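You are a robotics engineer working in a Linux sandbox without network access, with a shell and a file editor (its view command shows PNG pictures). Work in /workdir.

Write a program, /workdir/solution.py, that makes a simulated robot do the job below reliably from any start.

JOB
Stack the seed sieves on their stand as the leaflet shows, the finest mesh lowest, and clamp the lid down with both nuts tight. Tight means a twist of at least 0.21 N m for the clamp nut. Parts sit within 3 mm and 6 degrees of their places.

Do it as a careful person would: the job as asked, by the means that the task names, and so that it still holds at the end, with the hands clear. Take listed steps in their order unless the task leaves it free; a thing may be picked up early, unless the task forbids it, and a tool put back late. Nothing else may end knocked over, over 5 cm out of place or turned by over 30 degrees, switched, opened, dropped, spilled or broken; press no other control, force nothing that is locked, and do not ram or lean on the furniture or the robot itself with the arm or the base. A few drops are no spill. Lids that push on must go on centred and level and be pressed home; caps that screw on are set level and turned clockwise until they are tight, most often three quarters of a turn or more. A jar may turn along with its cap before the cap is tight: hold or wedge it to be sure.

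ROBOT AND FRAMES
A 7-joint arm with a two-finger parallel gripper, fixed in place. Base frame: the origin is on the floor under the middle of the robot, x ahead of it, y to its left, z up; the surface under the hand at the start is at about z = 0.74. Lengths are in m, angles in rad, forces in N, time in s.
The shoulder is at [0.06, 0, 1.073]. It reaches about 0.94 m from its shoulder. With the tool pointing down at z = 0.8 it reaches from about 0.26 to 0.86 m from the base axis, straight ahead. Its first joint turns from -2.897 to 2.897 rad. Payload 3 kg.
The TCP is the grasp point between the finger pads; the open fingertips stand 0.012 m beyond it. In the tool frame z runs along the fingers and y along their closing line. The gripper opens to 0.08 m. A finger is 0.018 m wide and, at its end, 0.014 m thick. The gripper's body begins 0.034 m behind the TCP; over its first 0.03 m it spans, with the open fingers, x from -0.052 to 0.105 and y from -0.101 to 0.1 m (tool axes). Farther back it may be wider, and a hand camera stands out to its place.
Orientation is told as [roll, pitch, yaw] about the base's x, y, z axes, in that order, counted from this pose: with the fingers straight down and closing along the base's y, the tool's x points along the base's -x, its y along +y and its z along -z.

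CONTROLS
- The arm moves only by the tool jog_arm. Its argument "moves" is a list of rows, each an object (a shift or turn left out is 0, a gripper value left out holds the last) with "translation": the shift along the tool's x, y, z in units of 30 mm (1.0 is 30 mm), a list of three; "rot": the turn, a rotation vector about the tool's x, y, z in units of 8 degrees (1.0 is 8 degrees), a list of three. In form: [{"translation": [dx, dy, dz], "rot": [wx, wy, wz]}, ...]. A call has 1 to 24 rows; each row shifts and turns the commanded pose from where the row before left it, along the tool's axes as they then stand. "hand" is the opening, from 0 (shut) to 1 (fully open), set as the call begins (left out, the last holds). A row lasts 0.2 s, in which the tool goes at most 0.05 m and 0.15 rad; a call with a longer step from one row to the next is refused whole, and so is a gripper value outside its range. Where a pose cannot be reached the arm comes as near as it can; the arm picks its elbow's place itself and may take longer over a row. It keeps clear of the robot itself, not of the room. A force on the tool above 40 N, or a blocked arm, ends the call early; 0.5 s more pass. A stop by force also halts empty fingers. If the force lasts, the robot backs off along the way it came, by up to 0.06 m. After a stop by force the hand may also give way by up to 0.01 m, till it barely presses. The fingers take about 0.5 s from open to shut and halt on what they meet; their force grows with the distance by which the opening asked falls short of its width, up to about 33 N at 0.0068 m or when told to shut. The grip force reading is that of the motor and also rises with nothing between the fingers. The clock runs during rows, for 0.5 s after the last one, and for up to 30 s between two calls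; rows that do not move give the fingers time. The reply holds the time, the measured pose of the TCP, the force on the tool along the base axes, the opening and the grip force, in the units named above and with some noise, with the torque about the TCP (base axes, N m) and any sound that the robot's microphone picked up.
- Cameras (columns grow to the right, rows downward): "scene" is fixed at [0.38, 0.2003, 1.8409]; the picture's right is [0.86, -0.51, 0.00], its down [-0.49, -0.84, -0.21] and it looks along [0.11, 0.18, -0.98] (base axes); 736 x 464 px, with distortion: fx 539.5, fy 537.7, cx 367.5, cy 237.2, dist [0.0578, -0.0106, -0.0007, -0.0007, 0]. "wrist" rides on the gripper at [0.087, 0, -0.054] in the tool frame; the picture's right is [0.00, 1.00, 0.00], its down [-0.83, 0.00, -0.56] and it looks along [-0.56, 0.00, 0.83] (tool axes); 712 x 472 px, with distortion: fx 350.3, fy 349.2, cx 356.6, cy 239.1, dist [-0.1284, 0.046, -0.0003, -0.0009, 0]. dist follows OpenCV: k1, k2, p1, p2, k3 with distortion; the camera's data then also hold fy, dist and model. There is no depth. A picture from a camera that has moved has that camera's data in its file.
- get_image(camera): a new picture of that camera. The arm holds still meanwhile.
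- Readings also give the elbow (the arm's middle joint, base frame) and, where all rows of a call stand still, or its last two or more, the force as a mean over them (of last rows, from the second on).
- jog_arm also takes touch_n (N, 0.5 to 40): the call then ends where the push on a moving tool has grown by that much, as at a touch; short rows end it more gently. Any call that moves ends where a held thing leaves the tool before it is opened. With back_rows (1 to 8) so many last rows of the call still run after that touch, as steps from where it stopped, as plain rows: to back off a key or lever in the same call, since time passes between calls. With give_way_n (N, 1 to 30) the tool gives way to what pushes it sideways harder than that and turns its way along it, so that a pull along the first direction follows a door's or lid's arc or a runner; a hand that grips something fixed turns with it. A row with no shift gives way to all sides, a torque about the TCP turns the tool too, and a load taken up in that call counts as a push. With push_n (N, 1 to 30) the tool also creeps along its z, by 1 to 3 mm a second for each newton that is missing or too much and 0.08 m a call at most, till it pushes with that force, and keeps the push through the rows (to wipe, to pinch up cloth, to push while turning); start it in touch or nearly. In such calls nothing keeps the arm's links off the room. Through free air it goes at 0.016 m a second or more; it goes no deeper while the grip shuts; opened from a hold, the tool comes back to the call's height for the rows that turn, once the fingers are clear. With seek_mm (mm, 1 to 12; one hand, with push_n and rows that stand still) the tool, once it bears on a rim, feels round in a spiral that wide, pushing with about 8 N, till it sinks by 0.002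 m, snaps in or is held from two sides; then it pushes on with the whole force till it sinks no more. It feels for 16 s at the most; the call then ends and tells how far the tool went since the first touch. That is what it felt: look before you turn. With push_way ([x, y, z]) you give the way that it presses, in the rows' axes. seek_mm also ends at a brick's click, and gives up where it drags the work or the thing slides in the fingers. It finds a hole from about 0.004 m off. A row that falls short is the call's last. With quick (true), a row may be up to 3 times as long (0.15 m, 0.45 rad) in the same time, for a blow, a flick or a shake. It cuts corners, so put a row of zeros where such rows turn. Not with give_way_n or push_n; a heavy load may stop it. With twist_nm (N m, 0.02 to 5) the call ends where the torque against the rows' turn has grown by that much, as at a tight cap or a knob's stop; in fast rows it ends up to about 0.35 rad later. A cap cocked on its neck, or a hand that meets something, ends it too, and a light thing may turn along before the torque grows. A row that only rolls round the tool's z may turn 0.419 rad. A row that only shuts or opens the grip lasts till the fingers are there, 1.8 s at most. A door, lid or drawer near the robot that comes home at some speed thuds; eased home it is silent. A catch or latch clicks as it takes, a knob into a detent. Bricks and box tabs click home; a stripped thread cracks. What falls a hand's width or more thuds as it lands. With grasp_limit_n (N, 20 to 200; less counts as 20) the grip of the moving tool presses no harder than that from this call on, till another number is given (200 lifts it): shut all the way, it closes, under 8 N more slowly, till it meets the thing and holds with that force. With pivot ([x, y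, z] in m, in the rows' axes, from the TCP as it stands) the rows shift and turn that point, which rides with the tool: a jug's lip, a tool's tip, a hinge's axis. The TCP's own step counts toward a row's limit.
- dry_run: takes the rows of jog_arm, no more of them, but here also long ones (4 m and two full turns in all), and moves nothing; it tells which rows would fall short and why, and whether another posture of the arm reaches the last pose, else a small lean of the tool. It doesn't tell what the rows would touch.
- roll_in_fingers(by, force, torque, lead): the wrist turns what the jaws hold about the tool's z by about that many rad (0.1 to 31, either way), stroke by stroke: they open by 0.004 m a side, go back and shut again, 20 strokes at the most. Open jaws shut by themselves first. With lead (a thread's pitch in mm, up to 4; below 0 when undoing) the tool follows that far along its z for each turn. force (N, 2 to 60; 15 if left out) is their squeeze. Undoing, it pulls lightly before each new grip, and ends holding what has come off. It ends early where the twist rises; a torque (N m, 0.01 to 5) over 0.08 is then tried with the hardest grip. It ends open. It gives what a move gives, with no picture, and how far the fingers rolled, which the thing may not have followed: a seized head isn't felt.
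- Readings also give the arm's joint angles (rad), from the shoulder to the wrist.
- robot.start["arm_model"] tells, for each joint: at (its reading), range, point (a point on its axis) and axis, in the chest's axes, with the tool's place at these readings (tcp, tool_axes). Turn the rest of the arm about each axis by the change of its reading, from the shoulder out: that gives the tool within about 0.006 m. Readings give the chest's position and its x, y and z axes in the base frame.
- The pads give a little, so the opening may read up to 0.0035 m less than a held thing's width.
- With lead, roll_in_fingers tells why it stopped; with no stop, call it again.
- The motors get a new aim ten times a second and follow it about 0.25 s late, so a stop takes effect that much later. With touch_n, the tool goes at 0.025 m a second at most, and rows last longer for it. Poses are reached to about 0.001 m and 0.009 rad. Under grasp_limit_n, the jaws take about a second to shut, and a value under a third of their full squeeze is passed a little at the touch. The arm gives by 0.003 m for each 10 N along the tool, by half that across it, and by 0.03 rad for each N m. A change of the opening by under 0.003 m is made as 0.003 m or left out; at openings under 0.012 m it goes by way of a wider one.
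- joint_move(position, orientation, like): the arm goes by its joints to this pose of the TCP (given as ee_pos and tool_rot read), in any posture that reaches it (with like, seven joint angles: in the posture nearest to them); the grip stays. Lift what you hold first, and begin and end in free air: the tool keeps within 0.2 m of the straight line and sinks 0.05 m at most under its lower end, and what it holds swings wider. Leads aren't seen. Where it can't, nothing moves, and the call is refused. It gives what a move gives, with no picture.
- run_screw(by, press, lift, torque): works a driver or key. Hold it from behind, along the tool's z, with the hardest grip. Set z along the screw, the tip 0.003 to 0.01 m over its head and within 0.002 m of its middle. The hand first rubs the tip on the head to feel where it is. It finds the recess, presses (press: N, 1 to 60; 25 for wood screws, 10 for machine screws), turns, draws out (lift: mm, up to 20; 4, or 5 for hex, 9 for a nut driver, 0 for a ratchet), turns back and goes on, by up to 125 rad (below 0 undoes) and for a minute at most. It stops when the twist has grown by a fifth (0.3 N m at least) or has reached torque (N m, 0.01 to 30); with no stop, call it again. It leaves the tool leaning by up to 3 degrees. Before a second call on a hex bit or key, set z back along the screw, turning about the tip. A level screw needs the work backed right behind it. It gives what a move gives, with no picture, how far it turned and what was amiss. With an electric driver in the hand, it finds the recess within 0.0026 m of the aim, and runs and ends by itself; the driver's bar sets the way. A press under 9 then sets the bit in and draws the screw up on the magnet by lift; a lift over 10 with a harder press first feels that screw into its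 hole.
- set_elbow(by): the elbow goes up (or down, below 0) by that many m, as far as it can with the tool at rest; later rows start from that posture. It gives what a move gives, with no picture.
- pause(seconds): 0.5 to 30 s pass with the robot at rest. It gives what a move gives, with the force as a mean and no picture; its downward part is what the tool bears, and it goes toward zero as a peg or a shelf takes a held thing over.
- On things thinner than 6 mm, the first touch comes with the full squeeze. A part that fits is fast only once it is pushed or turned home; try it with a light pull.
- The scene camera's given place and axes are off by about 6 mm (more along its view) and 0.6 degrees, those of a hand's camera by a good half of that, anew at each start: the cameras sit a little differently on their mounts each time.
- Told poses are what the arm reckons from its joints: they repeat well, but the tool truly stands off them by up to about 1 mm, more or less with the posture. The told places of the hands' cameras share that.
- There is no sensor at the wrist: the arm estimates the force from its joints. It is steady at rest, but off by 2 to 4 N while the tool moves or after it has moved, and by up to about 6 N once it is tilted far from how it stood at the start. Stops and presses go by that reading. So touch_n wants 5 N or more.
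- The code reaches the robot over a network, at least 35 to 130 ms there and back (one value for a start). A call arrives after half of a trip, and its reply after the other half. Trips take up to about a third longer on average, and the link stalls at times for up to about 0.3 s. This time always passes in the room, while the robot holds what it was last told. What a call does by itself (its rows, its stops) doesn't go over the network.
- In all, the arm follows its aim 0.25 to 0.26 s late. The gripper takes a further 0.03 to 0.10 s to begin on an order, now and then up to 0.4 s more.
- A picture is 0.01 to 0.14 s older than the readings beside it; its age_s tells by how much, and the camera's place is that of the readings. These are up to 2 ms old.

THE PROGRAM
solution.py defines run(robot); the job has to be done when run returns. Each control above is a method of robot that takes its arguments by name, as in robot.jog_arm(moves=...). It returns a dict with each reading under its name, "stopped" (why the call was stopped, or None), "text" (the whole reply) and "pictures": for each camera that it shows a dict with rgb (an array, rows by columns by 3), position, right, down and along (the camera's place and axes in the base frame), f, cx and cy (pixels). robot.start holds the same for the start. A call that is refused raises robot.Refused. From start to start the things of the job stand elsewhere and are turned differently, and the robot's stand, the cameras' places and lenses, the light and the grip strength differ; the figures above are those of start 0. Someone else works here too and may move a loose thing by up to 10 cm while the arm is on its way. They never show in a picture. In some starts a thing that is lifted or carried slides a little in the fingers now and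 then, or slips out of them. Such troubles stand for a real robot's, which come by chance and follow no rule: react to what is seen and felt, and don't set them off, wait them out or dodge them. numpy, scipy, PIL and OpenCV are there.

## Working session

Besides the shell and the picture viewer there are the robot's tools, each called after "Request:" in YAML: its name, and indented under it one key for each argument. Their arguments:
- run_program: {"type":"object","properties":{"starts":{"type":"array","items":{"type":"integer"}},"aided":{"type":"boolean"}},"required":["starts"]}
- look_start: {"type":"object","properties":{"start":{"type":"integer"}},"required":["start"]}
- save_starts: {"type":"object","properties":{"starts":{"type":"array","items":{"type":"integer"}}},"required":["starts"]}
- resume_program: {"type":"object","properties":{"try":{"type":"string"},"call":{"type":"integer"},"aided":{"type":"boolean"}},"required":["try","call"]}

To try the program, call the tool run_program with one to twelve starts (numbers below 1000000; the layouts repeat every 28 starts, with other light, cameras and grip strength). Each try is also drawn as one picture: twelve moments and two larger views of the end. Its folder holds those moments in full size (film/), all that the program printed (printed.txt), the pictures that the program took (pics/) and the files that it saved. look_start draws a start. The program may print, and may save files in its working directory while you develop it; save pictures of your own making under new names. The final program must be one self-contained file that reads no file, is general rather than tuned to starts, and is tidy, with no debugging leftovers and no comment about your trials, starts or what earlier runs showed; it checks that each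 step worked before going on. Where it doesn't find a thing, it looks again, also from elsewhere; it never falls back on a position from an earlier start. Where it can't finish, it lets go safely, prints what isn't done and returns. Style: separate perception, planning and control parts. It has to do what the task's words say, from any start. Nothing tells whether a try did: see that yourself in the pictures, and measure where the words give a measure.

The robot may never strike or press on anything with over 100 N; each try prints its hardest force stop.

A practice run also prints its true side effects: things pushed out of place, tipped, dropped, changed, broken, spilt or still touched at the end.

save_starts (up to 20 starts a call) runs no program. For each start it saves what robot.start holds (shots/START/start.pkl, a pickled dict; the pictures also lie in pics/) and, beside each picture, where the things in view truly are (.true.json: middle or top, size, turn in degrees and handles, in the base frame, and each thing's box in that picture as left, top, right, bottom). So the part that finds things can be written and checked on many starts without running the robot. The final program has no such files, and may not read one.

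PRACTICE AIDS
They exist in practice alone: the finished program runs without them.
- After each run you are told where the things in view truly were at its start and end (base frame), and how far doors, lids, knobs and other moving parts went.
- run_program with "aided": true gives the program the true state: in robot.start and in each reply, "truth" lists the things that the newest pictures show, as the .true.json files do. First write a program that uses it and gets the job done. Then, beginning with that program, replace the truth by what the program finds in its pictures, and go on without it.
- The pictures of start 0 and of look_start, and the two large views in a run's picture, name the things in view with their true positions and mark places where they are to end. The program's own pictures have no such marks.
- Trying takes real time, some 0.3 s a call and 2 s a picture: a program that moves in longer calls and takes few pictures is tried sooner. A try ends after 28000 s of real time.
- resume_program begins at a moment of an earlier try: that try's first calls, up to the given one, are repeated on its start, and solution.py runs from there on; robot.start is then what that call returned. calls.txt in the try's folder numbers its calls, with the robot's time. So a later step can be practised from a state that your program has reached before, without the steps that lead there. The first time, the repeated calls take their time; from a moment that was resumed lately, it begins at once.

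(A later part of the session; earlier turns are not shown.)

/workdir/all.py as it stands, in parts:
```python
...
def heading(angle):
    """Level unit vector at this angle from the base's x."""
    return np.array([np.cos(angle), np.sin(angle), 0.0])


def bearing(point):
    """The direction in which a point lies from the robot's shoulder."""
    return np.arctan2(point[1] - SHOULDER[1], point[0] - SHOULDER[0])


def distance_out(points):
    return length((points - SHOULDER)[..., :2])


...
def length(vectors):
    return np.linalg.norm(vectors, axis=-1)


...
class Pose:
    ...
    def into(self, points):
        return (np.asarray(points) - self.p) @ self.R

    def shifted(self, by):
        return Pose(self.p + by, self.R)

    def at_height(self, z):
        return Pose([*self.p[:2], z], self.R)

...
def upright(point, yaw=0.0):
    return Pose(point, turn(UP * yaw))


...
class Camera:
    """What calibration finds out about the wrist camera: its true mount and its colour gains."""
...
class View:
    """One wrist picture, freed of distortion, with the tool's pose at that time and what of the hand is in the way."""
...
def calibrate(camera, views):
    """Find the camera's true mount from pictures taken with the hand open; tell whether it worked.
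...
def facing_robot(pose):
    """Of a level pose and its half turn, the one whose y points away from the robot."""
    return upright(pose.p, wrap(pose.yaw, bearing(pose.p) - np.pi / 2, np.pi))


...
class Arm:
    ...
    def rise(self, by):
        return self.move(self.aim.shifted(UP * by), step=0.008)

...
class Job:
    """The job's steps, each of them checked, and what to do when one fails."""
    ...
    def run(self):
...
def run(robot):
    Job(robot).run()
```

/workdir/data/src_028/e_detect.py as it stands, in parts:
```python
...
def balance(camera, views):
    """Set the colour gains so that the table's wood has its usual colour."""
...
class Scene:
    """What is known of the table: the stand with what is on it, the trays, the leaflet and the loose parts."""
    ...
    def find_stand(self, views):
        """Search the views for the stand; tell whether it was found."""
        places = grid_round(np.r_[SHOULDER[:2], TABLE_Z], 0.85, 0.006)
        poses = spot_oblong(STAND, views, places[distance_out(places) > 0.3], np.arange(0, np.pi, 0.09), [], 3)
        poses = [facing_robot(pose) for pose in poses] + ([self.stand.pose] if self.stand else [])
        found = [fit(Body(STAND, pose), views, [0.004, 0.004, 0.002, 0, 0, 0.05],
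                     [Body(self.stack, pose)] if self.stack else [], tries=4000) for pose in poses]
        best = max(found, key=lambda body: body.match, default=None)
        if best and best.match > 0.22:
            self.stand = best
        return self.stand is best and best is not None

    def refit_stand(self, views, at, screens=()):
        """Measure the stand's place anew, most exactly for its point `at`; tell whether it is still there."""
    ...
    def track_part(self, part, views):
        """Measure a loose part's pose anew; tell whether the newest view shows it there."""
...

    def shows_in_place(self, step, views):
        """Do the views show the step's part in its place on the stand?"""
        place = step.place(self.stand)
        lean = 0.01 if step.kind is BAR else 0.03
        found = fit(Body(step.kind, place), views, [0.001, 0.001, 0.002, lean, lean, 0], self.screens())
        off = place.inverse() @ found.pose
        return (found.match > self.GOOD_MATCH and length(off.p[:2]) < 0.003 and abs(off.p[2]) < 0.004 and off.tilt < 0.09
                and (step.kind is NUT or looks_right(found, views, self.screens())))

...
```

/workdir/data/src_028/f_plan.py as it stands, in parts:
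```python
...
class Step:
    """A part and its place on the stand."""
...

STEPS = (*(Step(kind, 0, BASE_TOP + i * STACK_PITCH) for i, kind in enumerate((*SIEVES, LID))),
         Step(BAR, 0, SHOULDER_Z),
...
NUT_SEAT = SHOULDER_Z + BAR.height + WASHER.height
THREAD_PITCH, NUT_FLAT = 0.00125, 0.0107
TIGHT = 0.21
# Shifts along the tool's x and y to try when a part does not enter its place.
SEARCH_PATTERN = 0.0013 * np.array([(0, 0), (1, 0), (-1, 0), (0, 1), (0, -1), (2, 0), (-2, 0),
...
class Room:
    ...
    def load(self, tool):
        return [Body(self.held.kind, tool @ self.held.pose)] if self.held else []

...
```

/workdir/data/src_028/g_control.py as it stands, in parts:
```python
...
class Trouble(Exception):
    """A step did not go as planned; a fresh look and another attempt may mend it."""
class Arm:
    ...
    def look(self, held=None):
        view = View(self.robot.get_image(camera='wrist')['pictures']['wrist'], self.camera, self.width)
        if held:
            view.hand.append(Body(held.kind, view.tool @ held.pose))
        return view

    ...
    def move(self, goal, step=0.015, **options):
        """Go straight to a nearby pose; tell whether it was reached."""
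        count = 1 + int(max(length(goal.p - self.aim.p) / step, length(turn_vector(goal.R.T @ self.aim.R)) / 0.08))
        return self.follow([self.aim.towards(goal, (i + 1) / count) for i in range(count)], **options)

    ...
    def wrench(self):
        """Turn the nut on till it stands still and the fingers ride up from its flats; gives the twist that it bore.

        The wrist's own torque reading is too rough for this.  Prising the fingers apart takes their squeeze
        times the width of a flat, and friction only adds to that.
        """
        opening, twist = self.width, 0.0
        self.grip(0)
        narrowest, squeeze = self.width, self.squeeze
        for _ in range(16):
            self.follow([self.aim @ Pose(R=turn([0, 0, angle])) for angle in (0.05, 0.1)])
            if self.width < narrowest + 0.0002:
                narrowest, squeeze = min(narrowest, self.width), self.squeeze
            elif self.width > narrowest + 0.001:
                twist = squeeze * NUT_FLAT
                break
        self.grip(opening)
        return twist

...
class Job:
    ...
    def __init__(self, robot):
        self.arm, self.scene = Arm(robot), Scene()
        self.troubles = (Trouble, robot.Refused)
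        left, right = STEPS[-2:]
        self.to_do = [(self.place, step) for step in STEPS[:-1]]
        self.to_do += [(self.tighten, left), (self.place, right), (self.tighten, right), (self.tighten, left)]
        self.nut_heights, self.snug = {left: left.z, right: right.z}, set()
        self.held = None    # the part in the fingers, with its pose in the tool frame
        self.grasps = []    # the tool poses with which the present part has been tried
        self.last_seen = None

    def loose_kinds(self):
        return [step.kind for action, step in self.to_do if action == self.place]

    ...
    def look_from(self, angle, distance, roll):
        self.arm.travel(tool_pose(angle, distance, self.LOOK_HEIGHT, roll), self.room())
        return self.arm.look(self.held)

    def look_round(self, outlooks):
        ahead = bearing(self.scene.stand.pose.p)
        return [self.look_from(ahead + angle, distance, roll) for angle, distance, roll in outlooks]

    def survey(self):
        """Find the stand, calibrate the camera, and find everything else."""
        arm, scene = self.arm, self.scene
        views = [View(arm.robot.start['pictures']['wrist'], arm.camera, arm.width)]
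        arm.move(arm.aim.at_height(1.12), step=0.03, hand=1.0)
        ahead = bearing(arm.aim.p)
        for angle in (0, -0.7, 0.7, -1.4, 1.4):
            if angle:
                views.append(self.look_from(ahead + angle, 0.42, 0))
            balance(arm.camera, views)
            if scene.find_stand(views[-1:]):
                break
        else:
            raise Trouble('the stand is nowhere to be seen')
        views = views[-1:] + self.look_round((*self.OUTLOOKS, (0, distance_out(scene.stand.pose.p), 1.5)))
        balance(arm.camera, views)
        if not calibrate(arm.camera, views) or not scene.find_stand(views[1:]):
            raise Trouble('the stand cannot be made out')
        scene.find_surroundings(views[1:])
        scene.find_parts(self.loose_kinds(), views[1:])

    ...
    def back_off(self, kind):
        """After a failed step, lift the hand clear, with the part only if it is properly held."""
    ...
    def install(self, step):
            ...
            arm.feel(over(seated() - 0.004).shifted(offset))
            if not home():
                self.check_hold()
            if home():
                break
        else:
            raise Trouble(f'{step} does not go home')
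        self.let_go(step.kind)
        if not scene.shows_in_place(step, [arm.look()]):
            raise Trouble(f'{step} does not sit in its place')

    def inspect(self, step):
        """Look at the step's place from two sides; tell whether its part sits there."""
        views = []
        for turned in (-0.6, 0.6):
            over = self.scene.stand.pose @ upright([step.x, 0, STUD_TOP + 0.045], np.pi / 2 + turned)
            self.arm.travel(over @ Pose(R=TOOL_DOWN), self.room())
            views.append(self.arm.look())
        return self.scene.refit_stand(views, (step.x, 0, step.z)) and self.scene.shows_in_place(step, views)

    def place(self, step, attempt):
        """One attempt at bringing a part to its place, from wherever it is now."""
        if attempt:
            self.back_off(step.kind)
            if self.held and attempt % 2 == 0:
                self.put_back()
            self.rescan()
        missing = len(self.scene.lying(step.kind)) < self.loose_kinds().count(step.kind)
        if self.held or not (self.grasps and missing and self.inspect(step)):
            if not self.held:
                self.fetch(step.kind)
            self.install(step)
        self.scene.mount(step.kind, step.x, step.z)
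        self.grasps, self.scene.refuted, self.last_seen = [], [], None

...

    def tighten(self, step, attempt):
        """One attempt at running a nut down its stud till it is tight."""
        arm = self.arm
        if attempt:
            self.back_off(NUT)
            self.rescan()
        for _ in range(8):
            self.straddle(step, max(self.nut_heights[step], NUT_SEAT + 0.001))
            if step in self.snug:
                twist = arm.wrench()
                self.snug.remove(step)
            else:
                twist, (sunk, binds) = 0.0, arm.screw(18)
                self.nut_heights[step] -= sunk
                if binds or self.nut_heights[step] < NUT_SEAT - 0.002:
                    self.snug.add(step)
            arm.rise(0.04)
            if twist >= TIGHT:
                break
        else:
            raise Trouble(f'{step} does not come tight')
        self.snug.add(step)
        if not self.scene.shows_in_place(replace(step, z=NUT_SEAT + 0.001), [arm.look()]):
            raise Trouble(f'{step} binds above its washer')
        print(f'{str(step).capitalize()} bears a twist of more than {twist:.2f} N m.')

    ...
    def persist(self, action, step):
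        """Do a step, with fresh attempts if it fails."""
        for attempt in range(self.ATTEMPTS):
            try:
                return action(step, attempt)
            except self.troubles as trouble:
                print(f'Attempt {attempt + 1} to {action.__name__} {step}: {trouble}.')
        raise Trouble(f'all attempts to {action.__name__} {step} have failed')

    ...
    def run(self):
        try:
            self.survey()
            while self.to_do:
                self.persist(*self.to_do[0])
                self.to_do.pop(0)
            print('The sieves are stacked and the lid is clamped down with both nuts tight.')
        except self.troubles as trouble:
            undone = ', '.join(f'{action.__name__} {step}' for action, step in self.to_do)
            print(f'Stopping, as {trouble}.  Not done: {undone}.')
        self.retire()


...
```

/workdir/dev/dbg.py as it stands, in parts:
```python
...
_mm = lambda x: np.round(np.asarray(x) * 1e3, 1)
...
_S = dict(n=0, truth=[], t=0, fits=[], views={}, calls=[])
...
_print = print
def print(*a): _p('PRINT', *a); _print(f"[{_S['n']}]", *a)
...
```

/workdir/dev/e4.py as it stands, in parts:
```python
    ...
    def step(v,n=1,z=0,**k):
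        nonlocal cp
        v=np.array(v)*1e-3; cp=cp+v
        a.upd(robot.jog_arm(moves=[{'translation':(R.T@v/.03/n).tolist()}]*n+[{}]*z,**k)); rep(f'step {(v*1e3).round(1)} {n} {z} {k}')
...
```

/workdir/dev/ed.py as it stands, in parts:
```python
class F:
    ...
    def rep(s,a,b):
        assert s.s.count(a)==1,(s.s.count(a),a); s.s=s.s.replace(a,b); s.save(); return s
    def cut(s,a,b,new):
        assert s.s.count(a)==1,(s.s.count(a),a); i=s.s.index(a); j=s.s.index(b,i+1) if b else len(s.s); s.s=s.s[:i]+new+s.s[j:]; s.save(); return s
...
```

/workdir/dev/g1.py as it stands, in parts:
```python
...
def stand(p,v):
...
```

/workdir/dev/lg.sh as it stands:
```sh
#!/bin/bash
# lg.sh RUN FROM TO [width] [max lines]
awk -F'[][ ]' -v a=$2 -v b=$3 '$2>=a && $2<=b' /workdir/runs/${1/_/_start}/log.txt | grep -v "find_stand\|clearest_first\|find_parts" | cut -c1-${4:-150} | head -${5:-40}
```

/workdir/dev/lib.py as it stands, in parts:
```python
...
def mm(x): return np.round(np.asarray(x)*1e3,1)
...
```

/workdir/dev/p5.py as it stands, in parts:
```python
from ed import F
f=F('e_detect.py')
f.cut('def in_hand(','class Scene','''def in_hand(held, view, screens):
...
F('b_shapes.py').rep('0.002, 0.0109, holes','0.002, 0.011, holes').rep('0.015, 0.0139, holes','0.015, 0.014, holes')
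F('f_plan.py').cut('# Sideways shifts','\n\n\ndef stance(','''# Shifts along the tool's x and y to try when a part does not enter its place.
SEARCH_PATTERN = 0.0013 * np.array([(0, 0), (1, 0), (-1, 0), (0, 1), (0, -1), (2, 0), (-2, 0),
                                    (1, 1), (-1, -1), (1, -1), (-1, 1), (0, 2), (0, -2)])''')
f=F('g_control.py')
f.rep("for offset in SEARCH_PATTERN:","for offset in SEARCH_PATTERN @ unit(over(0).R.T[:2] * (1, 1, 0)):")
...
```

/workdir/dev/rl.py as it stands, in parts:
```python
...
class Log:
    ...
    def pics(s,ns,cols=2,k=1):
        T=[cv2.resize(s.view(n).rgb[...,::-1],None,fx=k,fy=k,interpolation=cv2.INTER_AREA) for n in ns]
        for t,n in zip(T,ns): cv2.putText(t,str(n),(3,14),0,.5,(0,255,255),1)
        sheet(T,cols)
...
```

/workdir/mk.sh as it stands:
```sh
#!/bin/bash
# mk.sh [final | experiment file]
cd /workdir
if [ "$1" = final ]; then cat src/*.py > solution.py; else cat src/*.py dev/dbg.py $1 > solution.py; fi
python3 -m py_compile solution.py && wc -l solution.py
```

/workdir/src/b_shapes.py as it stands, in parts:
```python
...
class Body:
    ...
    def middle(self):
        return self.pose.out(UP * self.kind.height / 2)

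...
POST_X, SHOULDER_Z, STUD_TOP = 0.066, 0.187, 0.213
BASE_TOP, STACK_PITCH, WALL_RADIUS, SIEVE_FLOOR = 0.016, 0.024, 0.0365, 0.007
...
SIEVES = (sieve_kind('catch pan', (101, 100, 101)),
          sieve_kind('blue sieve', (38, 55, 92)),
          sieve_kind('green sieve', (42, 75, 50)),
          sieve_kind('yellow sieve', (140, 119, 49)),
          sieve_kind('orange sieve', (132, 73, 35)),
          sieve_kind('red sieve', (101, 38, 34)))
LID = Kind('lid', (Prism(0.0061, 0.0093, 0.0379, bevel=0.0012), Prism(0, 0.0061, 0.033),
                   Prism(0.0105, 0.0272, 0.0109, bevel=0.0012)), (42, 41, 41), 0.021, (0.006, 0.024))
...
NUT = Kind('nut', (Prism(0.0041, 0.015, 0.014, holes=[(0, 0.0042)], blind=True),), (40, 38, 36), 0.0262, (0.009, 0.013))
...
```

```bash
cd /workdir/dev && python3 - <<'E'
from ed import *
f=F('g_control.py')
f.rep('''        The wrist's own torque reading is too rough for this.  Prising the fingers apart takes their squeeze
        times the width of a flat, and friction only adds to that.
''','''        The wrist's own torque reading is too rough for this.  Prising the fingers apart takes their squeeze
        times the width of a flat, and their friction times the width of the nut.
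''')
f.rep("twist = squeeze * NUT_FLAT","twist = squeeze * (NUT_FLAT + LEAST_PAD_FRICTION * NUT.grip)")
f.cut('''    def survey(self):''','''        scene.find_surroundings''','''    def survey(self, _, attempt):
        """One attempt at finding the stand, calibrating the camera, and finding everything else."""
        arm, scene = self.arm, self.scene
        views, scene.stand = [arm.look()], None
        arm.move(arm.aim.at_height(1.12), step=0.03, hand=1.0)
        for angle in (0, 0.3, -0.3, 0.8, -0.8, 1.4, -1.4):
            if angle:
                views.append(self.look_from(self.ahead + angle, 0.42 + 0.03 * attempt, 0))
            balance(arm.camera, views)
            if scene.find_stand(views[-1:]):
                break
        else:
            raise Trouble('the stand is nowhere to be seen')
        views = views[-1:] + self.look_round((*self.OUTLOOKS, (0, min(distance_out(scene.stand.pose.p), 0.64), 1.5)))
        balance(arm.camera, views)
        if not calibrate(arm.camera, views) or not scene.find_stand(views[1:]):
            raise Trouble('the stand cannot be made out')
''')
f.rep('''        self.troubles = (Trouble''','''        self.ahead = bearing(self.arm.pose.p)
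        self.troubles = (Trouble''')
f.rep("            self.survey()\n","            self.persist(self.survey, 'the table')\n")
f.rep('''        """Look at the step's place from two sides; tell whether its part sits there."""
        views = []
''','''        """Look at the step's place from two sides; tell whether its part sits there.

        A sieve or lid that lies askew on the stack counts as loose, so that it is lifted and put on again.
        """
        scene, views = self.scene, []
''')
f.rep("over = self.scene.stand.pose @ upright([step.x, 0, STUD_TOP","over = scene.stand.pose @ upright([step.x, 0, STUD_TOP")
f.rep('''        return self.scene.refit_stand(views, (step.x, 0, step.z)) and self.scene.shows_in_place(step, views)
''','''        if not scene.refit_stand(views, (step.x, 0, step.z)):
            raise Trouble('the stand is no longer where it was')
        if scene.shows_in_place(step, views, self.tolerance(step)):
            return True
        place = step.place(scene.stand)
        askew = Body(step.kind, place)
        if step.kind in NESTING and scene.track_part(askew, views) and askew.middle[2] > place.p[2]:
            scene.loose.append(askew)
        return False

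    def tolerance(self, step):
        """Nesting parts have play; on the first attempts they are kept well inside what the job allows."""
        return 0.002 if step.kind in NESTING and self.attempt < 3 else ALLOWED_OFFSET
''')
f.rep("if not scene.shows_in_place(step, [arm.look()]):","if not scene.shows_in_place(step, [arm.look()], self.tolerance(step)):")
f.rep("[arm.look()]):\n            raise Trouble(f'{step} binds","[arm.look()], ALLOWED_OFFSET):\n            raise Trouble(f'{step} binds")
f.rep('''        for attempt in range(self.ATTEMPTS):
            try:
                return action(step, attempt)
            except self.troubles as trouble:
                print(f'Attempt {attempt + 1}''','''        for attempt in range(self.ATTEMPTS):
            self.attempt = attempt
            try:
                return action(step)
            except self.troubles as trouble:
                print(f'Attempt {attempt + 1}''')
f.rep("def survey(self, _, attempt):","def survey(self, _):").rep("0.03 * attempt","0.03 * self.attempt")
f.rep('''    def place(self, step, attempt):
        """One attempt at bringing a part to its place, from wherever it is now."""
        if attempt:
            self.back_off(step.kind)
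            if self.held and attempt % 2''','''    def place(self, step):
        """One attempt at bringing a part to its place, from wherever it is now."""
        if self.attempt:
            self.back_off(step.kind)
            if self.held and self.attempt % 2''')
f.rep("def tighten(self, step, attempt):","def tighten(self, step):").rep("        if attempt:\n","        if self.attempt:\n")
f.rep("        self.last_seen = None\n\n","        self.last_seen = None\n        self.attempt = 0    # at the present step\n\n")
F('f_plan.py').rep("THREAD_PITCH, NUT_FLAT = 0.00125, 0.0107\nTIGHT = 0.21\n","THREAD_PITCH, NUT_FLAT, LEAST_PAD_FRICTION = 0.00125, 0.0107, 0.2\nTIGHT, ALLOWED_OFFSET = 0.21, 0.003\n").rep("STEPS = (*(Step(kind, 0, BASE_TOP + i * STACK_PITCH) for i, kind in enumerate((*SIEVES, LID))),","NESTING = (*SIEVES, LID)\nSTEPS = (*(Step(kind, 0, BASE_TOP + i * STACK_PITCH) for i, kind in enumerate(NESTING)),")
e=F('e_detect.py')
e.rep("def shows_in_place(self, step, views):","def shows_in_place(self, step, views, within):").rep("length(off.p[:2]) < 0.003","length(off.p[:2]) < within")
e.rep('''        if best and best.match > 0.22:
''','''        if best and best.match > (0.22 if self.stand else self.SURE_MATCH):
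''')
E
cat > t20.py <<'E'
from lib import *
R=[]
for d in sorted(glob.glob('/workdir/shots/*/start.pkl')):
    s=pickle.load(open(d,'rb')); cam=Camera(); v=View(s['pictures']['wrist'],cam,.08); balance(cam,[v]); sc=Scene(); Scene.SURE_MATCH=.1
    R.append(f"{d.split('/')[-2]}:{sc.stand.match:.2f}" if sc.find_stand([v]) else d.split('/')[-2]+':-')
print(*R)
E
python3 t20.py; cat drop.py 2>/dev/null | head -50; cat ../mkd.sh
```

```text
0:0.55 1:0.54 10:0.59 11:0.53 12:0.56 13:0.59 14:0.63 15:0.61 16:0.50 17:0.52 18:0.56 19:0.57 2:0.51 20:0.52 21:0.51 22:0.53 23:0.55 24:0.53 25:0.53 26:0.53 27:0.54 3:0.64 4:0.56 5:0.51 6:0.50 7:0.61 8:0.48 9:0.49
def _inject(robot, job, chance):
    rng = np.random.default_rng(int(abs(sum(robot.start['joint angles'])) * 1e6 + robot.start['pictures']['wrist']['f'] * 1e3) + SEED)
    jog = robot.__getattr__('jog_arm'); st = dict(step=None, left=None)
    def jog_arm(moves, **k):
        if job.held and job.to_do[0][1] is not st['step']:
            st['step'] = job.to_do[0][1]; st['left'] = int(rng.integers(26, 50)) if rng.random() < chance and job.held.kind is not BAR else None
        if job.held and st['left'] is not None and 'hand' not in k:
            if st['left'] < len(moves):
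                n, st['left'] = st['left'], None
                if n:
                    r = jog(moves=moves[:n], **k)
                    if r['stopped']: return r
                jog(moves=moves[n:n + 2], hand=(job.arm.width + .004) / .08)
                r = dict(jog(moves=[{}] * 4, hand=0))
                _print('DROP', st['step'], _S['n'], _mm(job.scene.stand.pose.into(r['ee_pos'])).round())
                r['stopped'] = 'left the tool; measured'
                return r
            st['left'] -= len(moves)
        return jog(moves=moves, **k)
    robot.jog_arm = jog_arm
def experiment(robot):
    job = Job(robot); job.to_do = job.to_do[FIRST:LAST]
    if NOTIGHT: job.to_do = [x for x in job.to_do if x[0] == job.place]
    if FIRST:
        lk = job.loose_kinds; job.loose_kinds = lambda: lk() + [s.kind for s in STEPS[:FIRST]]
    _inject(robot, job, CHANCE); job.run()
#!/bin/bash
cd /workdir; (cat dev/drop.py; echo "FIRST,LAST,CHANCE,SEED,NOTIGHT=$1,$2,${3:-1},${4:-0},1; Job.ATTEMPTS=${5:-4}") > /tmp/x.py; ./mk.sh /tmp/x.py
```

```bash
cd /workdir && cat > dev/askew.py <<'E'
def experiment(robot):
    job = Job(robot); job.to_do = job.to_do[:8]
    rng = np.random.default_rng(int(robot.start['pictures']['wrist']['f'] * 1e3)); done = set(); lg = job.let_go
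    def let_go(kind):
        if job.held and kind not in done and kind in NESTING and rng.random() < .6:
            way = heading(rng.uniform(0, 6.28)); big = rng.random() < .5
            if big: job.arm.rise(0.008)
            d = way * (rng.uniform(.005, .012) if big else .003)
            job.arm.move(job.arm.aim.shifted(d), step=.002); _print('ASKEW', kind.name, _S['n'], _mm(d))
        done.add(kind); lg(kind)
    job.let_go = let_go; job.run()
E
./mk.sh dev/askew.py
```

```text
1758 solution.py
```

Request:
run_program:
  starts: [69,66,64]
  aided: true

```text
start 69: the program ran to its end; ended at 503 s after 299 calls; force stops 0; side effects: none; picture: runs/029_start69/film.png
truly, at the start (base frame, m): sieve stand middle [0.471, 0.335, 0.846], turned -54.0 degrees; catch pan middle [0.481, 0.548, 0.76], turned -56.0 degrees; blue sieve middle [0.269, 0.652, 0.76], turned 78.0 degrees; green sieve middle [0.423, 0.636, 0.76], turned -56.0 degrees; yellow sieve middle [0.389, 0.487, 0.76], turned -56.0 degrees; orange sieve middle [0.365, 0.723, 0.76], turned -56.0 degrees; red sieve middle [0.173, 0.482, 0.755], turned 59.0 degrees; sieve lid middle [0.631, 0.236, 0.758], turned 31.0 degrees; clamp bar middle [0.646, 0.064, 0.758], turned -56.0 degrees; steel washer middle [0.718, 0.1, 0.754], turned -56.0 degrees; steel washer middle [0.751, 0.05, 0.754], turned -56.0 degrees; clamp nut middle [0.779, 0.193, 0.752], turned 60.0 degrees; clamp nut middle [0.882, 0.072, 0.749], turned -7.0 degrees
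truly, at the end (base frame, m): sieve stand middle [0.471, 0.335, 0.846], turned -54.0 degrees; catch pan middle [0.47, 0.335, 0.771], turned 8.0 degrees; blue sieve middle [0.471, 0.335, 0.795], turned 38.0 degrees; green sieve middle [0.471, 0.335, 0.819], turned -91.0 degrees; yellow sieve middle [0.471, 0.335, 0.843], turned -30.0 degrees; orange sieve middle [0.471, 0.336, 0.867], turned -103.0 degrees; red sieve middle [0.471, 0.336, 0.891], turned 9.0 degrees; sieve lid middle [0.471, 0.336, 0.913], turned 110.0 degrees; clamp bar middle [0.471, 0.335, 0.932], turned -54.0 degrees; steel washer middle [0.718, 0.1, 0.754], turned -56.0 degrees; steel washer middle [0.751, 0.05, 0.754], turned -56.0 degrees; clamp nut middle [0.779, 0.193, 0.752], turned 60.0 degrees; clamp nut middle [0.882, 0.072, 0.749], turned -7.0 degrees
ASKEW catch pan 40 [-0.2 -3.   0. ]
ASKEW blue sieve 72 [ 3.1 -9.3  0. ]
ASKEW green sieve 111 [2.8 1.1 0. ]
ASKEW lid 226 [0.5 3.  0. ]
[229] Attempt 1 to place the lid: the lid does not sit in its place.
[297] The sieves are stacked and the lid is clamped down with both nuts tight.

start 66: the program ran to its end; ended at 442 s after 262 calls; force stops 0; side effects: none; picture: runs/029_start66/film.png
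truly, at the start (base frame, m): sieve stand middle [0.551, 0.389, 0.846], turned -62.0 degrees; catch pan middle [0.513, 0.57, 0.76], turned -57.0 degrees; blue sieve middle [0.211, 0.524, 0.755], turned -175.0 degrees; green sieve middle [0.455, 0.658, 0.76], turned -57.0 degrees; yellow sieve middle [0.421, 0.51, 0.76], turned -57.0 degrees; orange sieve middle [0.397, 0.746, 0.76], turned -57.0 degrees; red sieve middle [0.363, 0.597, 0.76], turned -57.0 degrees; sieve lid middle [0.719, 0.216, 0.758], turned 46.0 degrees; clamp bar middle [0.685, 0.078, 0.758], turned -52.0 degrees; steel washer middle [0.754, 0.12, 0.754], turned -52.0 degrees; steel washer middle [0.791, 0.073, 0.754], turned -52.0 degrees; clamp nut middle [0.855, 0.193, 0.75], turned 116.0 degrees; clamp nut middle [0.846, 0.116, 0.752], turned 38.0 degrees; sieve tray middle [0.409, 0.628, 0.744], turned -57.0 degrees
truly, at the end (base frame, m): sieve stand middle [0.551, 0.389, 0.846], turned -62.0 degrees; catch pan middle [0.552, 0.389, 0.771], turned -21.0 degrees; blue sieve middle [0.552, 0.389, 0.795], turned 129.0 degrees; green sieve middle [0.552, 0.389, 0.819], turned -101.0 degrees; yellow sieve middle [0.551, 0.389, 0.843], turned -34.0 degrees; orange sieve middle [0.551, 0.389, 0.867], turned -95.0 degrees; red sieve middle [0.551, 0.39, 0.891], turned -104.0 degrees; sieve lid middle [0.551, 0.39, 0.913], turned -3.0 degrees; clamp bar middle [0.552, 0.389, 0.932], turned -62.0 degrees; steel washer middle [0.754, 0.12, 0.754], turned -52.0 degrees; steel washer middle [0.791, 0.073, 0.754], turned -52.0 degrees; clamp nut middle [0.855, 0.193, 0.75], turned 115.0 degrees; clamp nut middle [0.846, 0.116, 0.752], turned 38.0 degrees
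ASKEW catch pan 36 [-0.2 -3.   0. ]
ASKEW blue sieve 68 [ 3.1 -9.3  0. ]
ASKEW green sieve 102 [2.8 1.1 0. ]
[113] Attempt 1 to place the yellow sieve: the yellow sieve does not lie where it was seen.
[261] The sieves are stacked and the lid is clamped down with both nuts tight.

start 64: the program ran to its end; ended at 824 s after 461 calls; force stops 0; side effects: none; picture: runs/029_start64/film.png
truly, at the start (base frame, m): sieve stand middle [0.598, 0.207, 0.846], turned -70.0 degrees; catch pan middle [0.694, 0.409, 0.76], turned -78.0 degrees; blue sieve middle [0.543, 0.592, 0.76], turned -78.0 degrees; green sieve middle [0.672, 0.512, 0.76], turned -78.0 degrees; yellow sieve middle [0.565, 0.375, 0.76], turned 41.0 degrees; orange sieve middle [0.65, 0.614, 0.76], turned -78.0 degrees; red sieve middle [0.564, 0.489, 0.76], turned -78.0 degrees; sieve lid middle [0.722, -0.035, 0.758], turned -7.0 degrees; clamp bar middle [0.654, -0.116, 0.758], turned -80.0 degrees; steel washer middle [0.734, -0.112, 0.754], turned -80.0 degrees; steel washer middle [0.745, -0.171, 0.754], turned -80.0 degrees; clamp nut middle [0.859, -0.076, 0.747], turned -71.0 degrees; clamp nut middle [0.763, 0.095, 0.752], turned -157.0 degrees; sieve tray middle [0.618, 0.5, 0.744], turned -78.0 degrees
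truly, at the end (base frame, m): sieve stand middle [0.598, 0.207, 0.846], turned -70.0 degrees; catch pan middle [0.599, 0.207, 0.771], turned -12.0 degrees; blue sieve middle [0.599, 0.207, 0.795], turned 63.0 degrees; green sieve middle [0.6, 0.207, 0.819], turned -110.0 degrees; yellow sieve middle [0.6, 0.207, 0.843], turned 72.0 degrees; orange sieve middle [0.599, 0.207, 0.867], turned -106.0 degrees; red sieve middle [0.599, 0.207, 0.891], turned -114.0 degrees; sieve lid middle [0.599, 0.207, 0.913], turned -3.0 degrees; clamp bar middle [0.598, 0.207, 0.932], turned -70.0 degrees; steel washer middle [0.734, -0.112, 0.754], turned -80.0 degrees; steel washer middle [0.745, -0.171, 0.754], turned -80.0 degrees; clamp nut middle [0.859, -0.076, 0.747], turned -71.0 degrees; clamp nut middle [0.763, 0.095, 0.752], turned -157.0 degrees
ASKEW catch pan 43 [-0.2 -3.   0. ]
ASKEW blue sieve 74 [ 3.1 -9.3  0. ]
[77] Attempt 1 to place the blue sieve: the blue sieve does not sit in its place.
[114] Attempt 2 to place the blue sieve: the blue sieve lies too crooked in the fingers.
ASKEW green sieve 199 [2.8 1.1 0. ]
[202] Attempt 1 to place the green sieve: the green sieve does not sit in its place.
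ASKEW lid 342 [0.5 3.  0. ]
[345] Attempt 1 to place the lid: the lid does not sit in its place.
[384] Attempt 2 to place the lid: the lid does not sit in its place.
[459] The sieves are stacked and the lid is clamped down with both nuts tight.
```

```bash
cd /workdir/dev && grep "f[0-9]* shows_in_place" ../runs/029_start64/log.txt | cut -c1-140; cat > t21.py <<'E'
from rl import *
import collections
R=collections.defaultdict(list)
for pat in sys.argv[1:]:
 for d in sorted(glob.glob(f'/workdir/runs/{pat}*/log.pkl')):
    D=pickle.load(open(d,'rb')); last={}
    for n,v in D['views'].items():
        T=v['truth']; T=T['things'] if isinstance(T,dict) else T
        for x in T: last[x['name']]=x
    s=last.get('sieve stand')
    if not s: continue
    P=facing_robot(upright(s['centre'],np.radians(s['yaw'])))
    for k,x in last.items():
        o=P.into(x['centre'])
        if k!='sieve stand' and length(o[:2])<.01: R[k].append(o[:2]*1e3)
for k,v in R.items(): v=np.array(v); print(k,len(v),v.mean(0).round(2),v.std(0).round(2),length(v).max().round(1))
E
python3 t21.py 020 021 028
```

```text
[46 93s]   f24 shows_in_place catch pan m0.63 d[ 0.  -1.   0.2] r[-7. -1. -0.] ERR [ 0.2 -0.1 -0.4] tilt 0|0
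[77 140s]   f35 shows_in_place blue sieve m0.38 d[ 1.7 -2.7 -1.2] r[-69. -54.   0.] ERR [ 0.1  1.9 -5. ] tilt 5|12
[97 184s]   f41 shows_in_place blue sieve m0.49 d[-0.1 -3.6  0.7] r[-62.  22.   0.] ERR [-0.9  0.5 -4.4] tilt 4|12
[141 275s]   f52 shows_in_place blue sieve m0.46 d[ 1.8 -3.5 -0.8] r[-65. -11.  -0.] ERR [-1.4  0.8 -5.8] tilt 4|12
[172 339s]   f64 shows_in_place blue sieve m0.60 d[ 0.6 -0.3 -0. ] r[-2.  3. -0.] ERR [-0.3 -0.6 -0.3] tilt 0|0
[202 384s]   f75 shows_in_place green sieve m0.53 d[ 2.2  0.8 -0.2] r[ 1. -1. -0.] ERR [ 0.3  0.2 -0.3] tilt 0|0
[222 427s]   f81 shows_in_place green sieve m0.59 d[1.9 0.4 0.2] r[-8.  8.  0.] ERR [-0.  -0.2 -0.8] tilt 1|0
[253 473s]   f94 shows_in_place yellow sieve m0.52 d[ 0.8 -1.6 -0.4] r[-20.  -4.   0.] ERR [ 0.7 -0.8 -0.4] tilt 1|0
[286 522s]   f105 shows_in_place orange sieve m0.51 d[ 0.7 -0.5 -0.2] r[-13.  -3.   0.] ERR [ 0.7 -0.7 -0.6] tilt 1|0
[316 565s]   f116 shows_in_place red sieve m0.54 d[ 0.5 -0.6 -0. ] r[-8.  4.  0.] ERR [-0.4 -0.6 -0.3] tilt 0|0
[345 605s]   f127 shows_in_place lid m0.58 d[0.4 2.3 0.1] r[-1.  1.  0.] ERR [-0.5 -1.3  0.4] tilt 0|0
[363 659s]   f133 shows_in_place lid m0.56 d[0.4 2.6 0.8] r[ 1. -2.  0.] ERR [-0.4 -1.1  0.7] tilt 0|0
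[384 687s]   f145 shows_in_place lid m0.59 d[ 3.2 -0.5  0.5] r[-1. -0. -0.] ERR [ 0.4 -1.2  0.5] tilt 0|0
[403 741s]   f151 shows_in_place lid m0.57 d[ 3.2 -0.3  0.5] r[ 5. -4. -0.] ERR [ 0.3 -1.   0.3] tilt 0|0
[433 780s]   f167 shows_in_place lid m0.59 d[0.6 0.5 0.1] r[ 0. -1.  0.] ERR [-0.2 -1.2  0.3] tilt 0|0
[459 819s]   f177 shows_in_place clamp bar m0.62 d[ 0.4 -0.3  0.7] r[ 2.  2. -0.] ERR [ 0.5 -0.7  0.1] tilt 0|0
catch pan 20 [-0.03  0.46] [0.5  0.49] 1.4
blue sieve 20 [0.13 0.55] [0.43 0.5 ] 1.4
green sieve 19 [0.14 0.53] [0.52 0.47] 1.4
yellow sieve 19 [0.2  0.61] [0.54 0.55] 1.4
orange sieve 18 [0.07 0.45] [0.6  0.57] 2.0
red sieve 18 [-0.    0.43] [0.68 0.59] 2.0
sieve lid 18 [-0.5   0.46] [1.01 0.67] 3.0
clamp bar 17 [-0.23  0.39] [0.69 0.45] 1.4
```

```bash
cd /workdir/dev && ./lg.sh 029_64 363 384 140 30; ./lg.sh 029_64 97 114 140 20;  ./lg.sh 028_64 229 243 140 20
```

```text
[363 659s]   f132 refit_stand stand m0.45 d[ 0.2 -0.5  0. ] r[-2.  1.  2.] ERR [ 0.1 -0.8 -0.7] tilt 0|0
[363 659s]   f133 shows_in_place lid m0.56 d[0.4 2.6 0.8] r[ 1. -2.  0.] ERR [-0.4 -1.1  0.7] tilt 0|0
[363 659s]   shows_in_place False
[363 659s]   f134 track_part lid m0.56 d[0.4 2.7 0.8] r[ 2. -2. -0.] ERR [-0.4 -1.1  0.6] tilt 0|0
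[363 659s]     match_in 0.56
[363 659s] FETCH lid
[363 659s]   grasp (array([ 0.37 ,  0.578,  0.932,  0.873,  0.001, -0.002]), 'z', 32.0)
[366 664s]   f135 track_part lid m0.54 d[ 0.3  0.  -0.3] r[-2. -3.  0.] ERR [-0.2 -1.   0.3] tilt 0|0
[366 664s]     match_in 0.54
[366 664s]   grasp (array([ 0.37 ,  0.578,  0.932,  0.873, -0.002, -0.004]), 'z', 32.0)
[368 666s]   f136 track_part lid m0.55 d[-0.1 -0.1  0.6] r[-1.  4. -0.] ERR [-0.2 -1.1  0.9] tilt 0|0
[368 666s]     match_in 0.57
[368 666s]   grasp (array([ 0.37 ,  0.578,  0.932,  0.873, -0.001, -0.001]), 'z', 32.0)
[372 673s]   feel: before [-0.3  0.1  0.2] end-goal [ 0.   0.4 -0.2] [-2. -1.  0.] j3 0.024 False
[373 675s] jog_arm [598.9 209.3 932.5] w 20.8 F [-1.4, 0.7, -1.4] 
[375 677s]   f137 in_hand lid m0.51 d[0.  0.  0.1] r[0. 0. 0.] ERR [-0.1 -0.7  0.8] tilt 0|1
[375 677s]   f138 in_hand lid m0.57 d[-0.6  0.3  0.5] r[-16.  -5.   0.] ERR [ 0.  -0.2  0.3] tilt 1|1
[375 677s] INSTALL the lid
[377 678s]   f139 in_hand lid m0.56 d[ 0.  0. -0.] r[0. 0. 0.] ERR [ 0.5 -0.1  0.7] tilt 0|0
[377 678s]   f140 in_hand lid m0.56 d[ 0.1  0.  -0. ] r[-0.  1.  0.] ERR [ 0.5 -0.1  0.7] tilt 0|0
[377 678s]   f141 refit_stand stand m0.49 d[ 0.  -0.1  0.3] r[-3. -0.  1.] ERR [ 0.2 -0.5 -0.5] tilt 0|0
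[379 680s]   f142 in_hand lid m0.58 d[ 0.  0. -0.] r[0. 0. 0.] ERR [ 0.1 -0.6  0.5] tilt 0|0
[379 680s]   f143 in_hand lid m0.58 d[0. 0. 0.] r[-1.  1. -0.] ERR [ 0.1 -0.6  0.5] tilt 0|0
[379 680s]   f144 refit_stand stand m0.46 d[ 0.  -0.8 -0.1] r[-2. -0. -0.] ERR [ 0.2 -0.8 -0.5] tilt 0|0
[381 683s]   feel: before [ 0.1  0.6 -0.4] end-goal [0.2 0.8 4.3] [ 2. -0. -0.] j3 0.031 True
[384 687s]   f145 shows_in_place lid m0.59 d[ 3.2 -0.5  0.5] r[-1. -0. -0.] ERR [ 0.4 -1.2  0.5] tilt 0|0
[384 687s]   shows_in_place False
[384 687s] TROUBLE the lid does not sit in its place
[384 687s] PRINT Attempt 2 to place the lid: the lid does not sit in its place.
[97 184s]   f40 refit_stand stand m0.40 d[-0.2  0.   0.2] r[-1.  1.  6.] ERR [-0.  -0.8 -1. ] tilt 0|0
[97 184s]   f41 shows_in_place blue sieve m0.49 d[-0.1 -3.6  0.7] r[-62.  22.   0.] ERR [-0.9  0.5 -4.4] tilt 4|12
[97 184s]   shows_in_place False
[97 184s]   f42 track_part blue sieve m0.49 d[ 1.8 -5.8  0.5] r[-48.  -4.  -0.] ERR [ 0.6 -2.  -4.5] tilt 3|12
[97 184s]     match_in 0.47
[97 184s] FETCH blue sieve
[97 184s]   grasp (array([ 0.358,  0.54 ,  0.807,  1.57 , -0.047, -0.067]), 'z', 27.0)
[101 193s]   f43 track_part blue sieve m0.47 d[0.5 0.6 0.2] r[-59.  -8.   0.] ERR [ 1.  -0.5 -4.4] tilt 6|12
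[101 193s]     match_in 0.47
[101 193s]   grasp (array([ 0.362,  0.541,  0.81 ,  1.572, -0.105, -0.133]), 'z', 30.0)
[105 201s]   f44 track_part blue sieve m0.53 d[ 0.3 -1.2  3. ] r[-48. -30.  -0.] ERR [ 0.8 -1.  -1.5] tilt 9|12
[105 201s]     match_in 0.53
[105 201s]   grasp (array([ 0.361,  0.54 ,  0.807,  1.559,  0.039, -0.066]), 'z', 24.0)
[111 214s]   feel: before [ 0.4  0.  -0.3] end-goal [ 0.5  0.2 -0.2] [1. 3. 1.] j3 0.098 False
[112 216s] jog_arm [565.7 191.  806.8] w 4.3 F [0.5, 0.1, -0.8] 
[114 218s]   f45 in_hand blue sieve m0.30 d[0.  0.  1.7] r[0. 0. 0.] ERR [ 1.1 -1.6  1.2] tilt 10|12
[114 218s]   f46 in_hand blue sieve m0.53 d[ 2.   0.7 -0.1] r[-17.  68.  -0.] ERR [ 1.  -2.6  1. ] tilt 13|12
[114 218s] INSTALL the blue sieve
[114 218s] TROUBLE the blue sieve lies too crooked in the fingers
[114 218s] PRINT Attempt 2 to place the blue sieve: the blue sieve lies too crooked in the fingers.
[229 395s]   f84 in_hand lid m0.32 d[0.  0.  1.9] r[0. 0. 0.] ERR [ 0.1 -0.6  1.8] tilt 0|0
[229 395s]   f85 in_hand lid m0.45 d[ 0.1 -0.4  1.5] r[ 8. 34. -0.] ERR [ 0.6 -0.5  0.3] tilt 2|0
[229 395s] INSTALL the lid
[235 405s]   f86 in_hand lid m0.40 d[ 0.  0. -0.] r[0. 0. 0.] ERR [ 0.6 -0.6  0.3] tilt 0|2
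[235 405s]   f87 in_hand lid m0.55 d[ 0.5  0.3 -0.3] r[ -8. -37.   0.] ERR [ 0.1 -1.5  0.6] tilt 2|2
[235 405s]   f88 refit_stand stand m0.49 d[0.9 0.3 0. ] r[ 1. -2.  2.] ERR [ 0.3 -0.2 -0.4] tilt 0|0
[237 406s]   f89 in_hand lid m0.55 d[ 0.  0. -0.] r[0. 0. 0.] ERR [-0.4 -1.7  0.6] tilt 0|0
[237 406s]   f90 in_hand lid m0.55 d[ 0.1 -0.  -0. ] r[1. 1. 0.] ERR [-0.5 -1.8  0.6] tilt 0|0
[237 406s]   f91 refit_stand stand m0.48 d[0.3 0.  0.1] r[ 1. -2.  0.] ERR [ 0.3 -0.3 -0.3] tilt 0|0
[239 410s]   feel: before [-0.1  0.7  0. ] end-goal [ 0.  -0.6  7.1] [ 4.  0. -5.] j3 0.051 True
[240 410s]   f92 in_hand lid m0.44 d[0.  0.  0.9] r[0. 0. 0.] ERR [ 0.1 -1.8  0.8] tilt 0|4
[240 410s]   f93 in_hand lid m0.53 d[-1.7  0.1  0.8] r[ -3. -78.   0.] ERR [ 0.3 -1.1 -0. ] tilt 5|4
[242 414s]   feel: before [ 0.1 -0.5  0.2] end-goal [ 0.2 -0.5  4.2] [ 2. -1. -5.] j3 0.033 True
```

```bash
cd /workdir/dev && python3 -c "
from rl import *
L=Log('029_64')
for c in L.calls[377:384]:
    d=c[3]; print(c[0],c[1],c[2],mm(d.get('ee_pos',0)),d.get('tool_rot'),d.get('width'),d.get('ft_force'))
for n in (316,345,375,379,384,403,433):
    T=L.d['views'][n]['truth']; T=T['things'] if isinstance(T,dict) else T
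    print(n,[(x['name'][:9],x['centre'][:2]) for x in T if abs(x['centre'][0]-.598)<.02 and abs(x['centre'][1]-.207)<.02])
L.pics([379,384])"
```

```text
378 jog_arm {'moves': 2} [597.9 206.9 949.5] [-0.016, 0.0, 1.252] 0.0208 [-0.3, -0.4, -0.9]
379 get_image {'camera': 'wrist'} 0.0 None None None
380 jog_arm {'moves': 3} [598.  207.  940.7] [-0.016, 0.0, 1.252] 0.0208 [0.1, -0.5, -1.2]
381 jog_arm {'moves': 7, 'touch_n': 6} [598.1 207.2 932.4] [-0.017, 0.0, 1.252] 0.0208 [-1.6, -1.1, 0.4]
382 jog_arm {'moves': 4, 'hand': 0.5, 'grasp_limit_n': 30} [598.1 207.1 932.4] [-0.017, 0.0, 1.252] 0.0399 [-0.8, -1.2, 0.4]
383 jog_arm {'moves': 6} [597.5 206.3 972.7] [-0.016, 0.0, 1.252] 0.0399 [-2.4, -0.6, -1.1]
384 get_image {'camera': 'wrist'} 0.0 None None None
316 [('sieve sta', [0.598, 0.207]), ('catch pan', [0.599, 0.207]), ('blue siev', [0.599, 0.207]), ('green sie', [0.599, 0.206]), ('yellow si', [0.598, 0.206]), ('orange si', [0.598, 0.207]), ('red sieve', [0.599, 0.207])]
345 [('sieve sta', [0.598, 0.207]), ('catch pan', [0.599, 0.207]), ('blue siev', [0.599, 0.207]), ('green sie', [0.599, 0.207]), ('yellow si', [0.598, 0.208]), ('orange si', [0.598, 0.208]), ('red sieve', [0.598, 0.209]), ('sieve lid', [0.599, 0.21])]
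375 [('sieve sta', [0.598, 0.207]), ('catch pan', [0.599, 0.207]), ('blue siev', [0.599, 0.207]), ('green sie', [0.599, 0.207]), ('yellow si', [0.598, 0.208]), ('orange si', [0.598, 0.208]), ('red sieve', [0.599, 0.209]), ('sieve lid', [0.598, 0.209])]
379 [('sieve sta', [0.598, 0.207]), ('catch pan', [0.599, 0.207]), ('blue siev', [0.599, 0.207]), ('green sie', [0.599, 0.207]), ('yellow si', [0.598, 0.208]), ('orange si', [0.598, 0.208]), ('red sieve', [0.599, 0.209]), ('sieve lid', [0.598, 0.207])]
384 [('sieve sta', [0.598, 0.207]), ('catch pan', [0.599, 0.207]), ('blue siev', [0.599, 0.207]), ('green sie', [0.6, 0.207]), ('yellow si', [0.6, 0.207]), ('orange si', [0.601, 0.208]), ('red sieve', [0.601, 0.207]), ('sieve lid', [0.601, 0.207])]
403 [('sieve sta', [0.598, 0.207]), ('catch pan', [0.599, 0.207]), ('blue siev', [0.599, 0.207]), ('green sie', [0.6, 0.207]), ('yellow si', [0.6, 0.207]), ('orange si', [0.601, 0.208]), ('red sieve', [0.601, 0.207]), ('sieve lid', [0.601, 0.207])]
433 [('sieve sta', [0.598, 0.207]), ('catch pan', [0.599, 0.207]), ('blue siev', [0.599, 0.207]), ('green sie', [0.6, 0.207]), ('yellow si', [0.6, 0.207]), ('orange si', [0.599, 0.207]), ('red sieve', [0.599, 0.207]), ('sieve lid', [0.599, 0.208])]
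```

View /workdir/v/m.png

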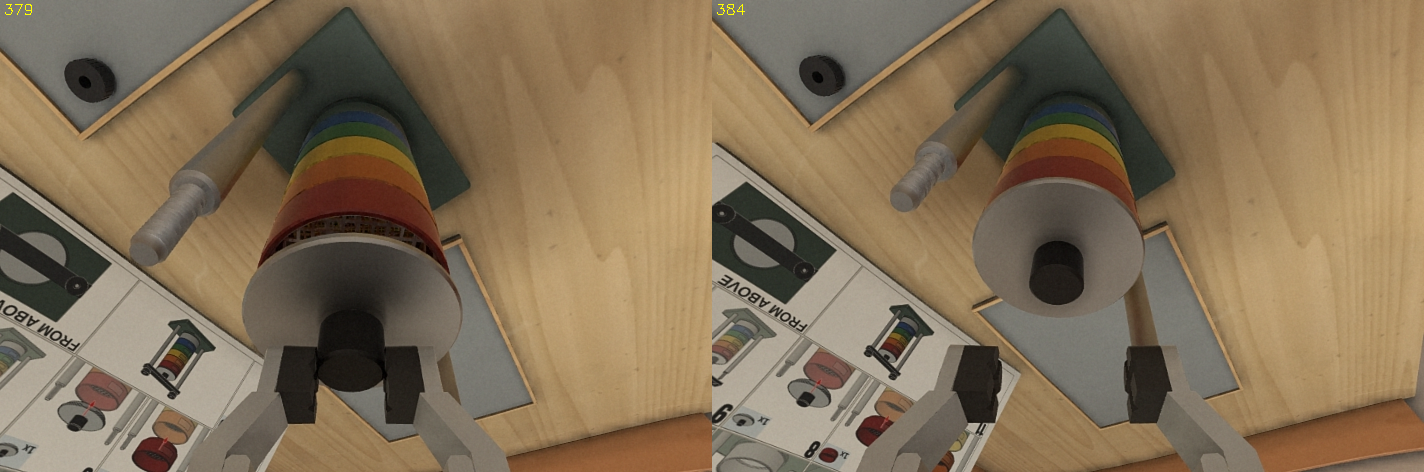

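```bash
cd /workdir && ./mk.sh
```

```text
1747 solution.py
```

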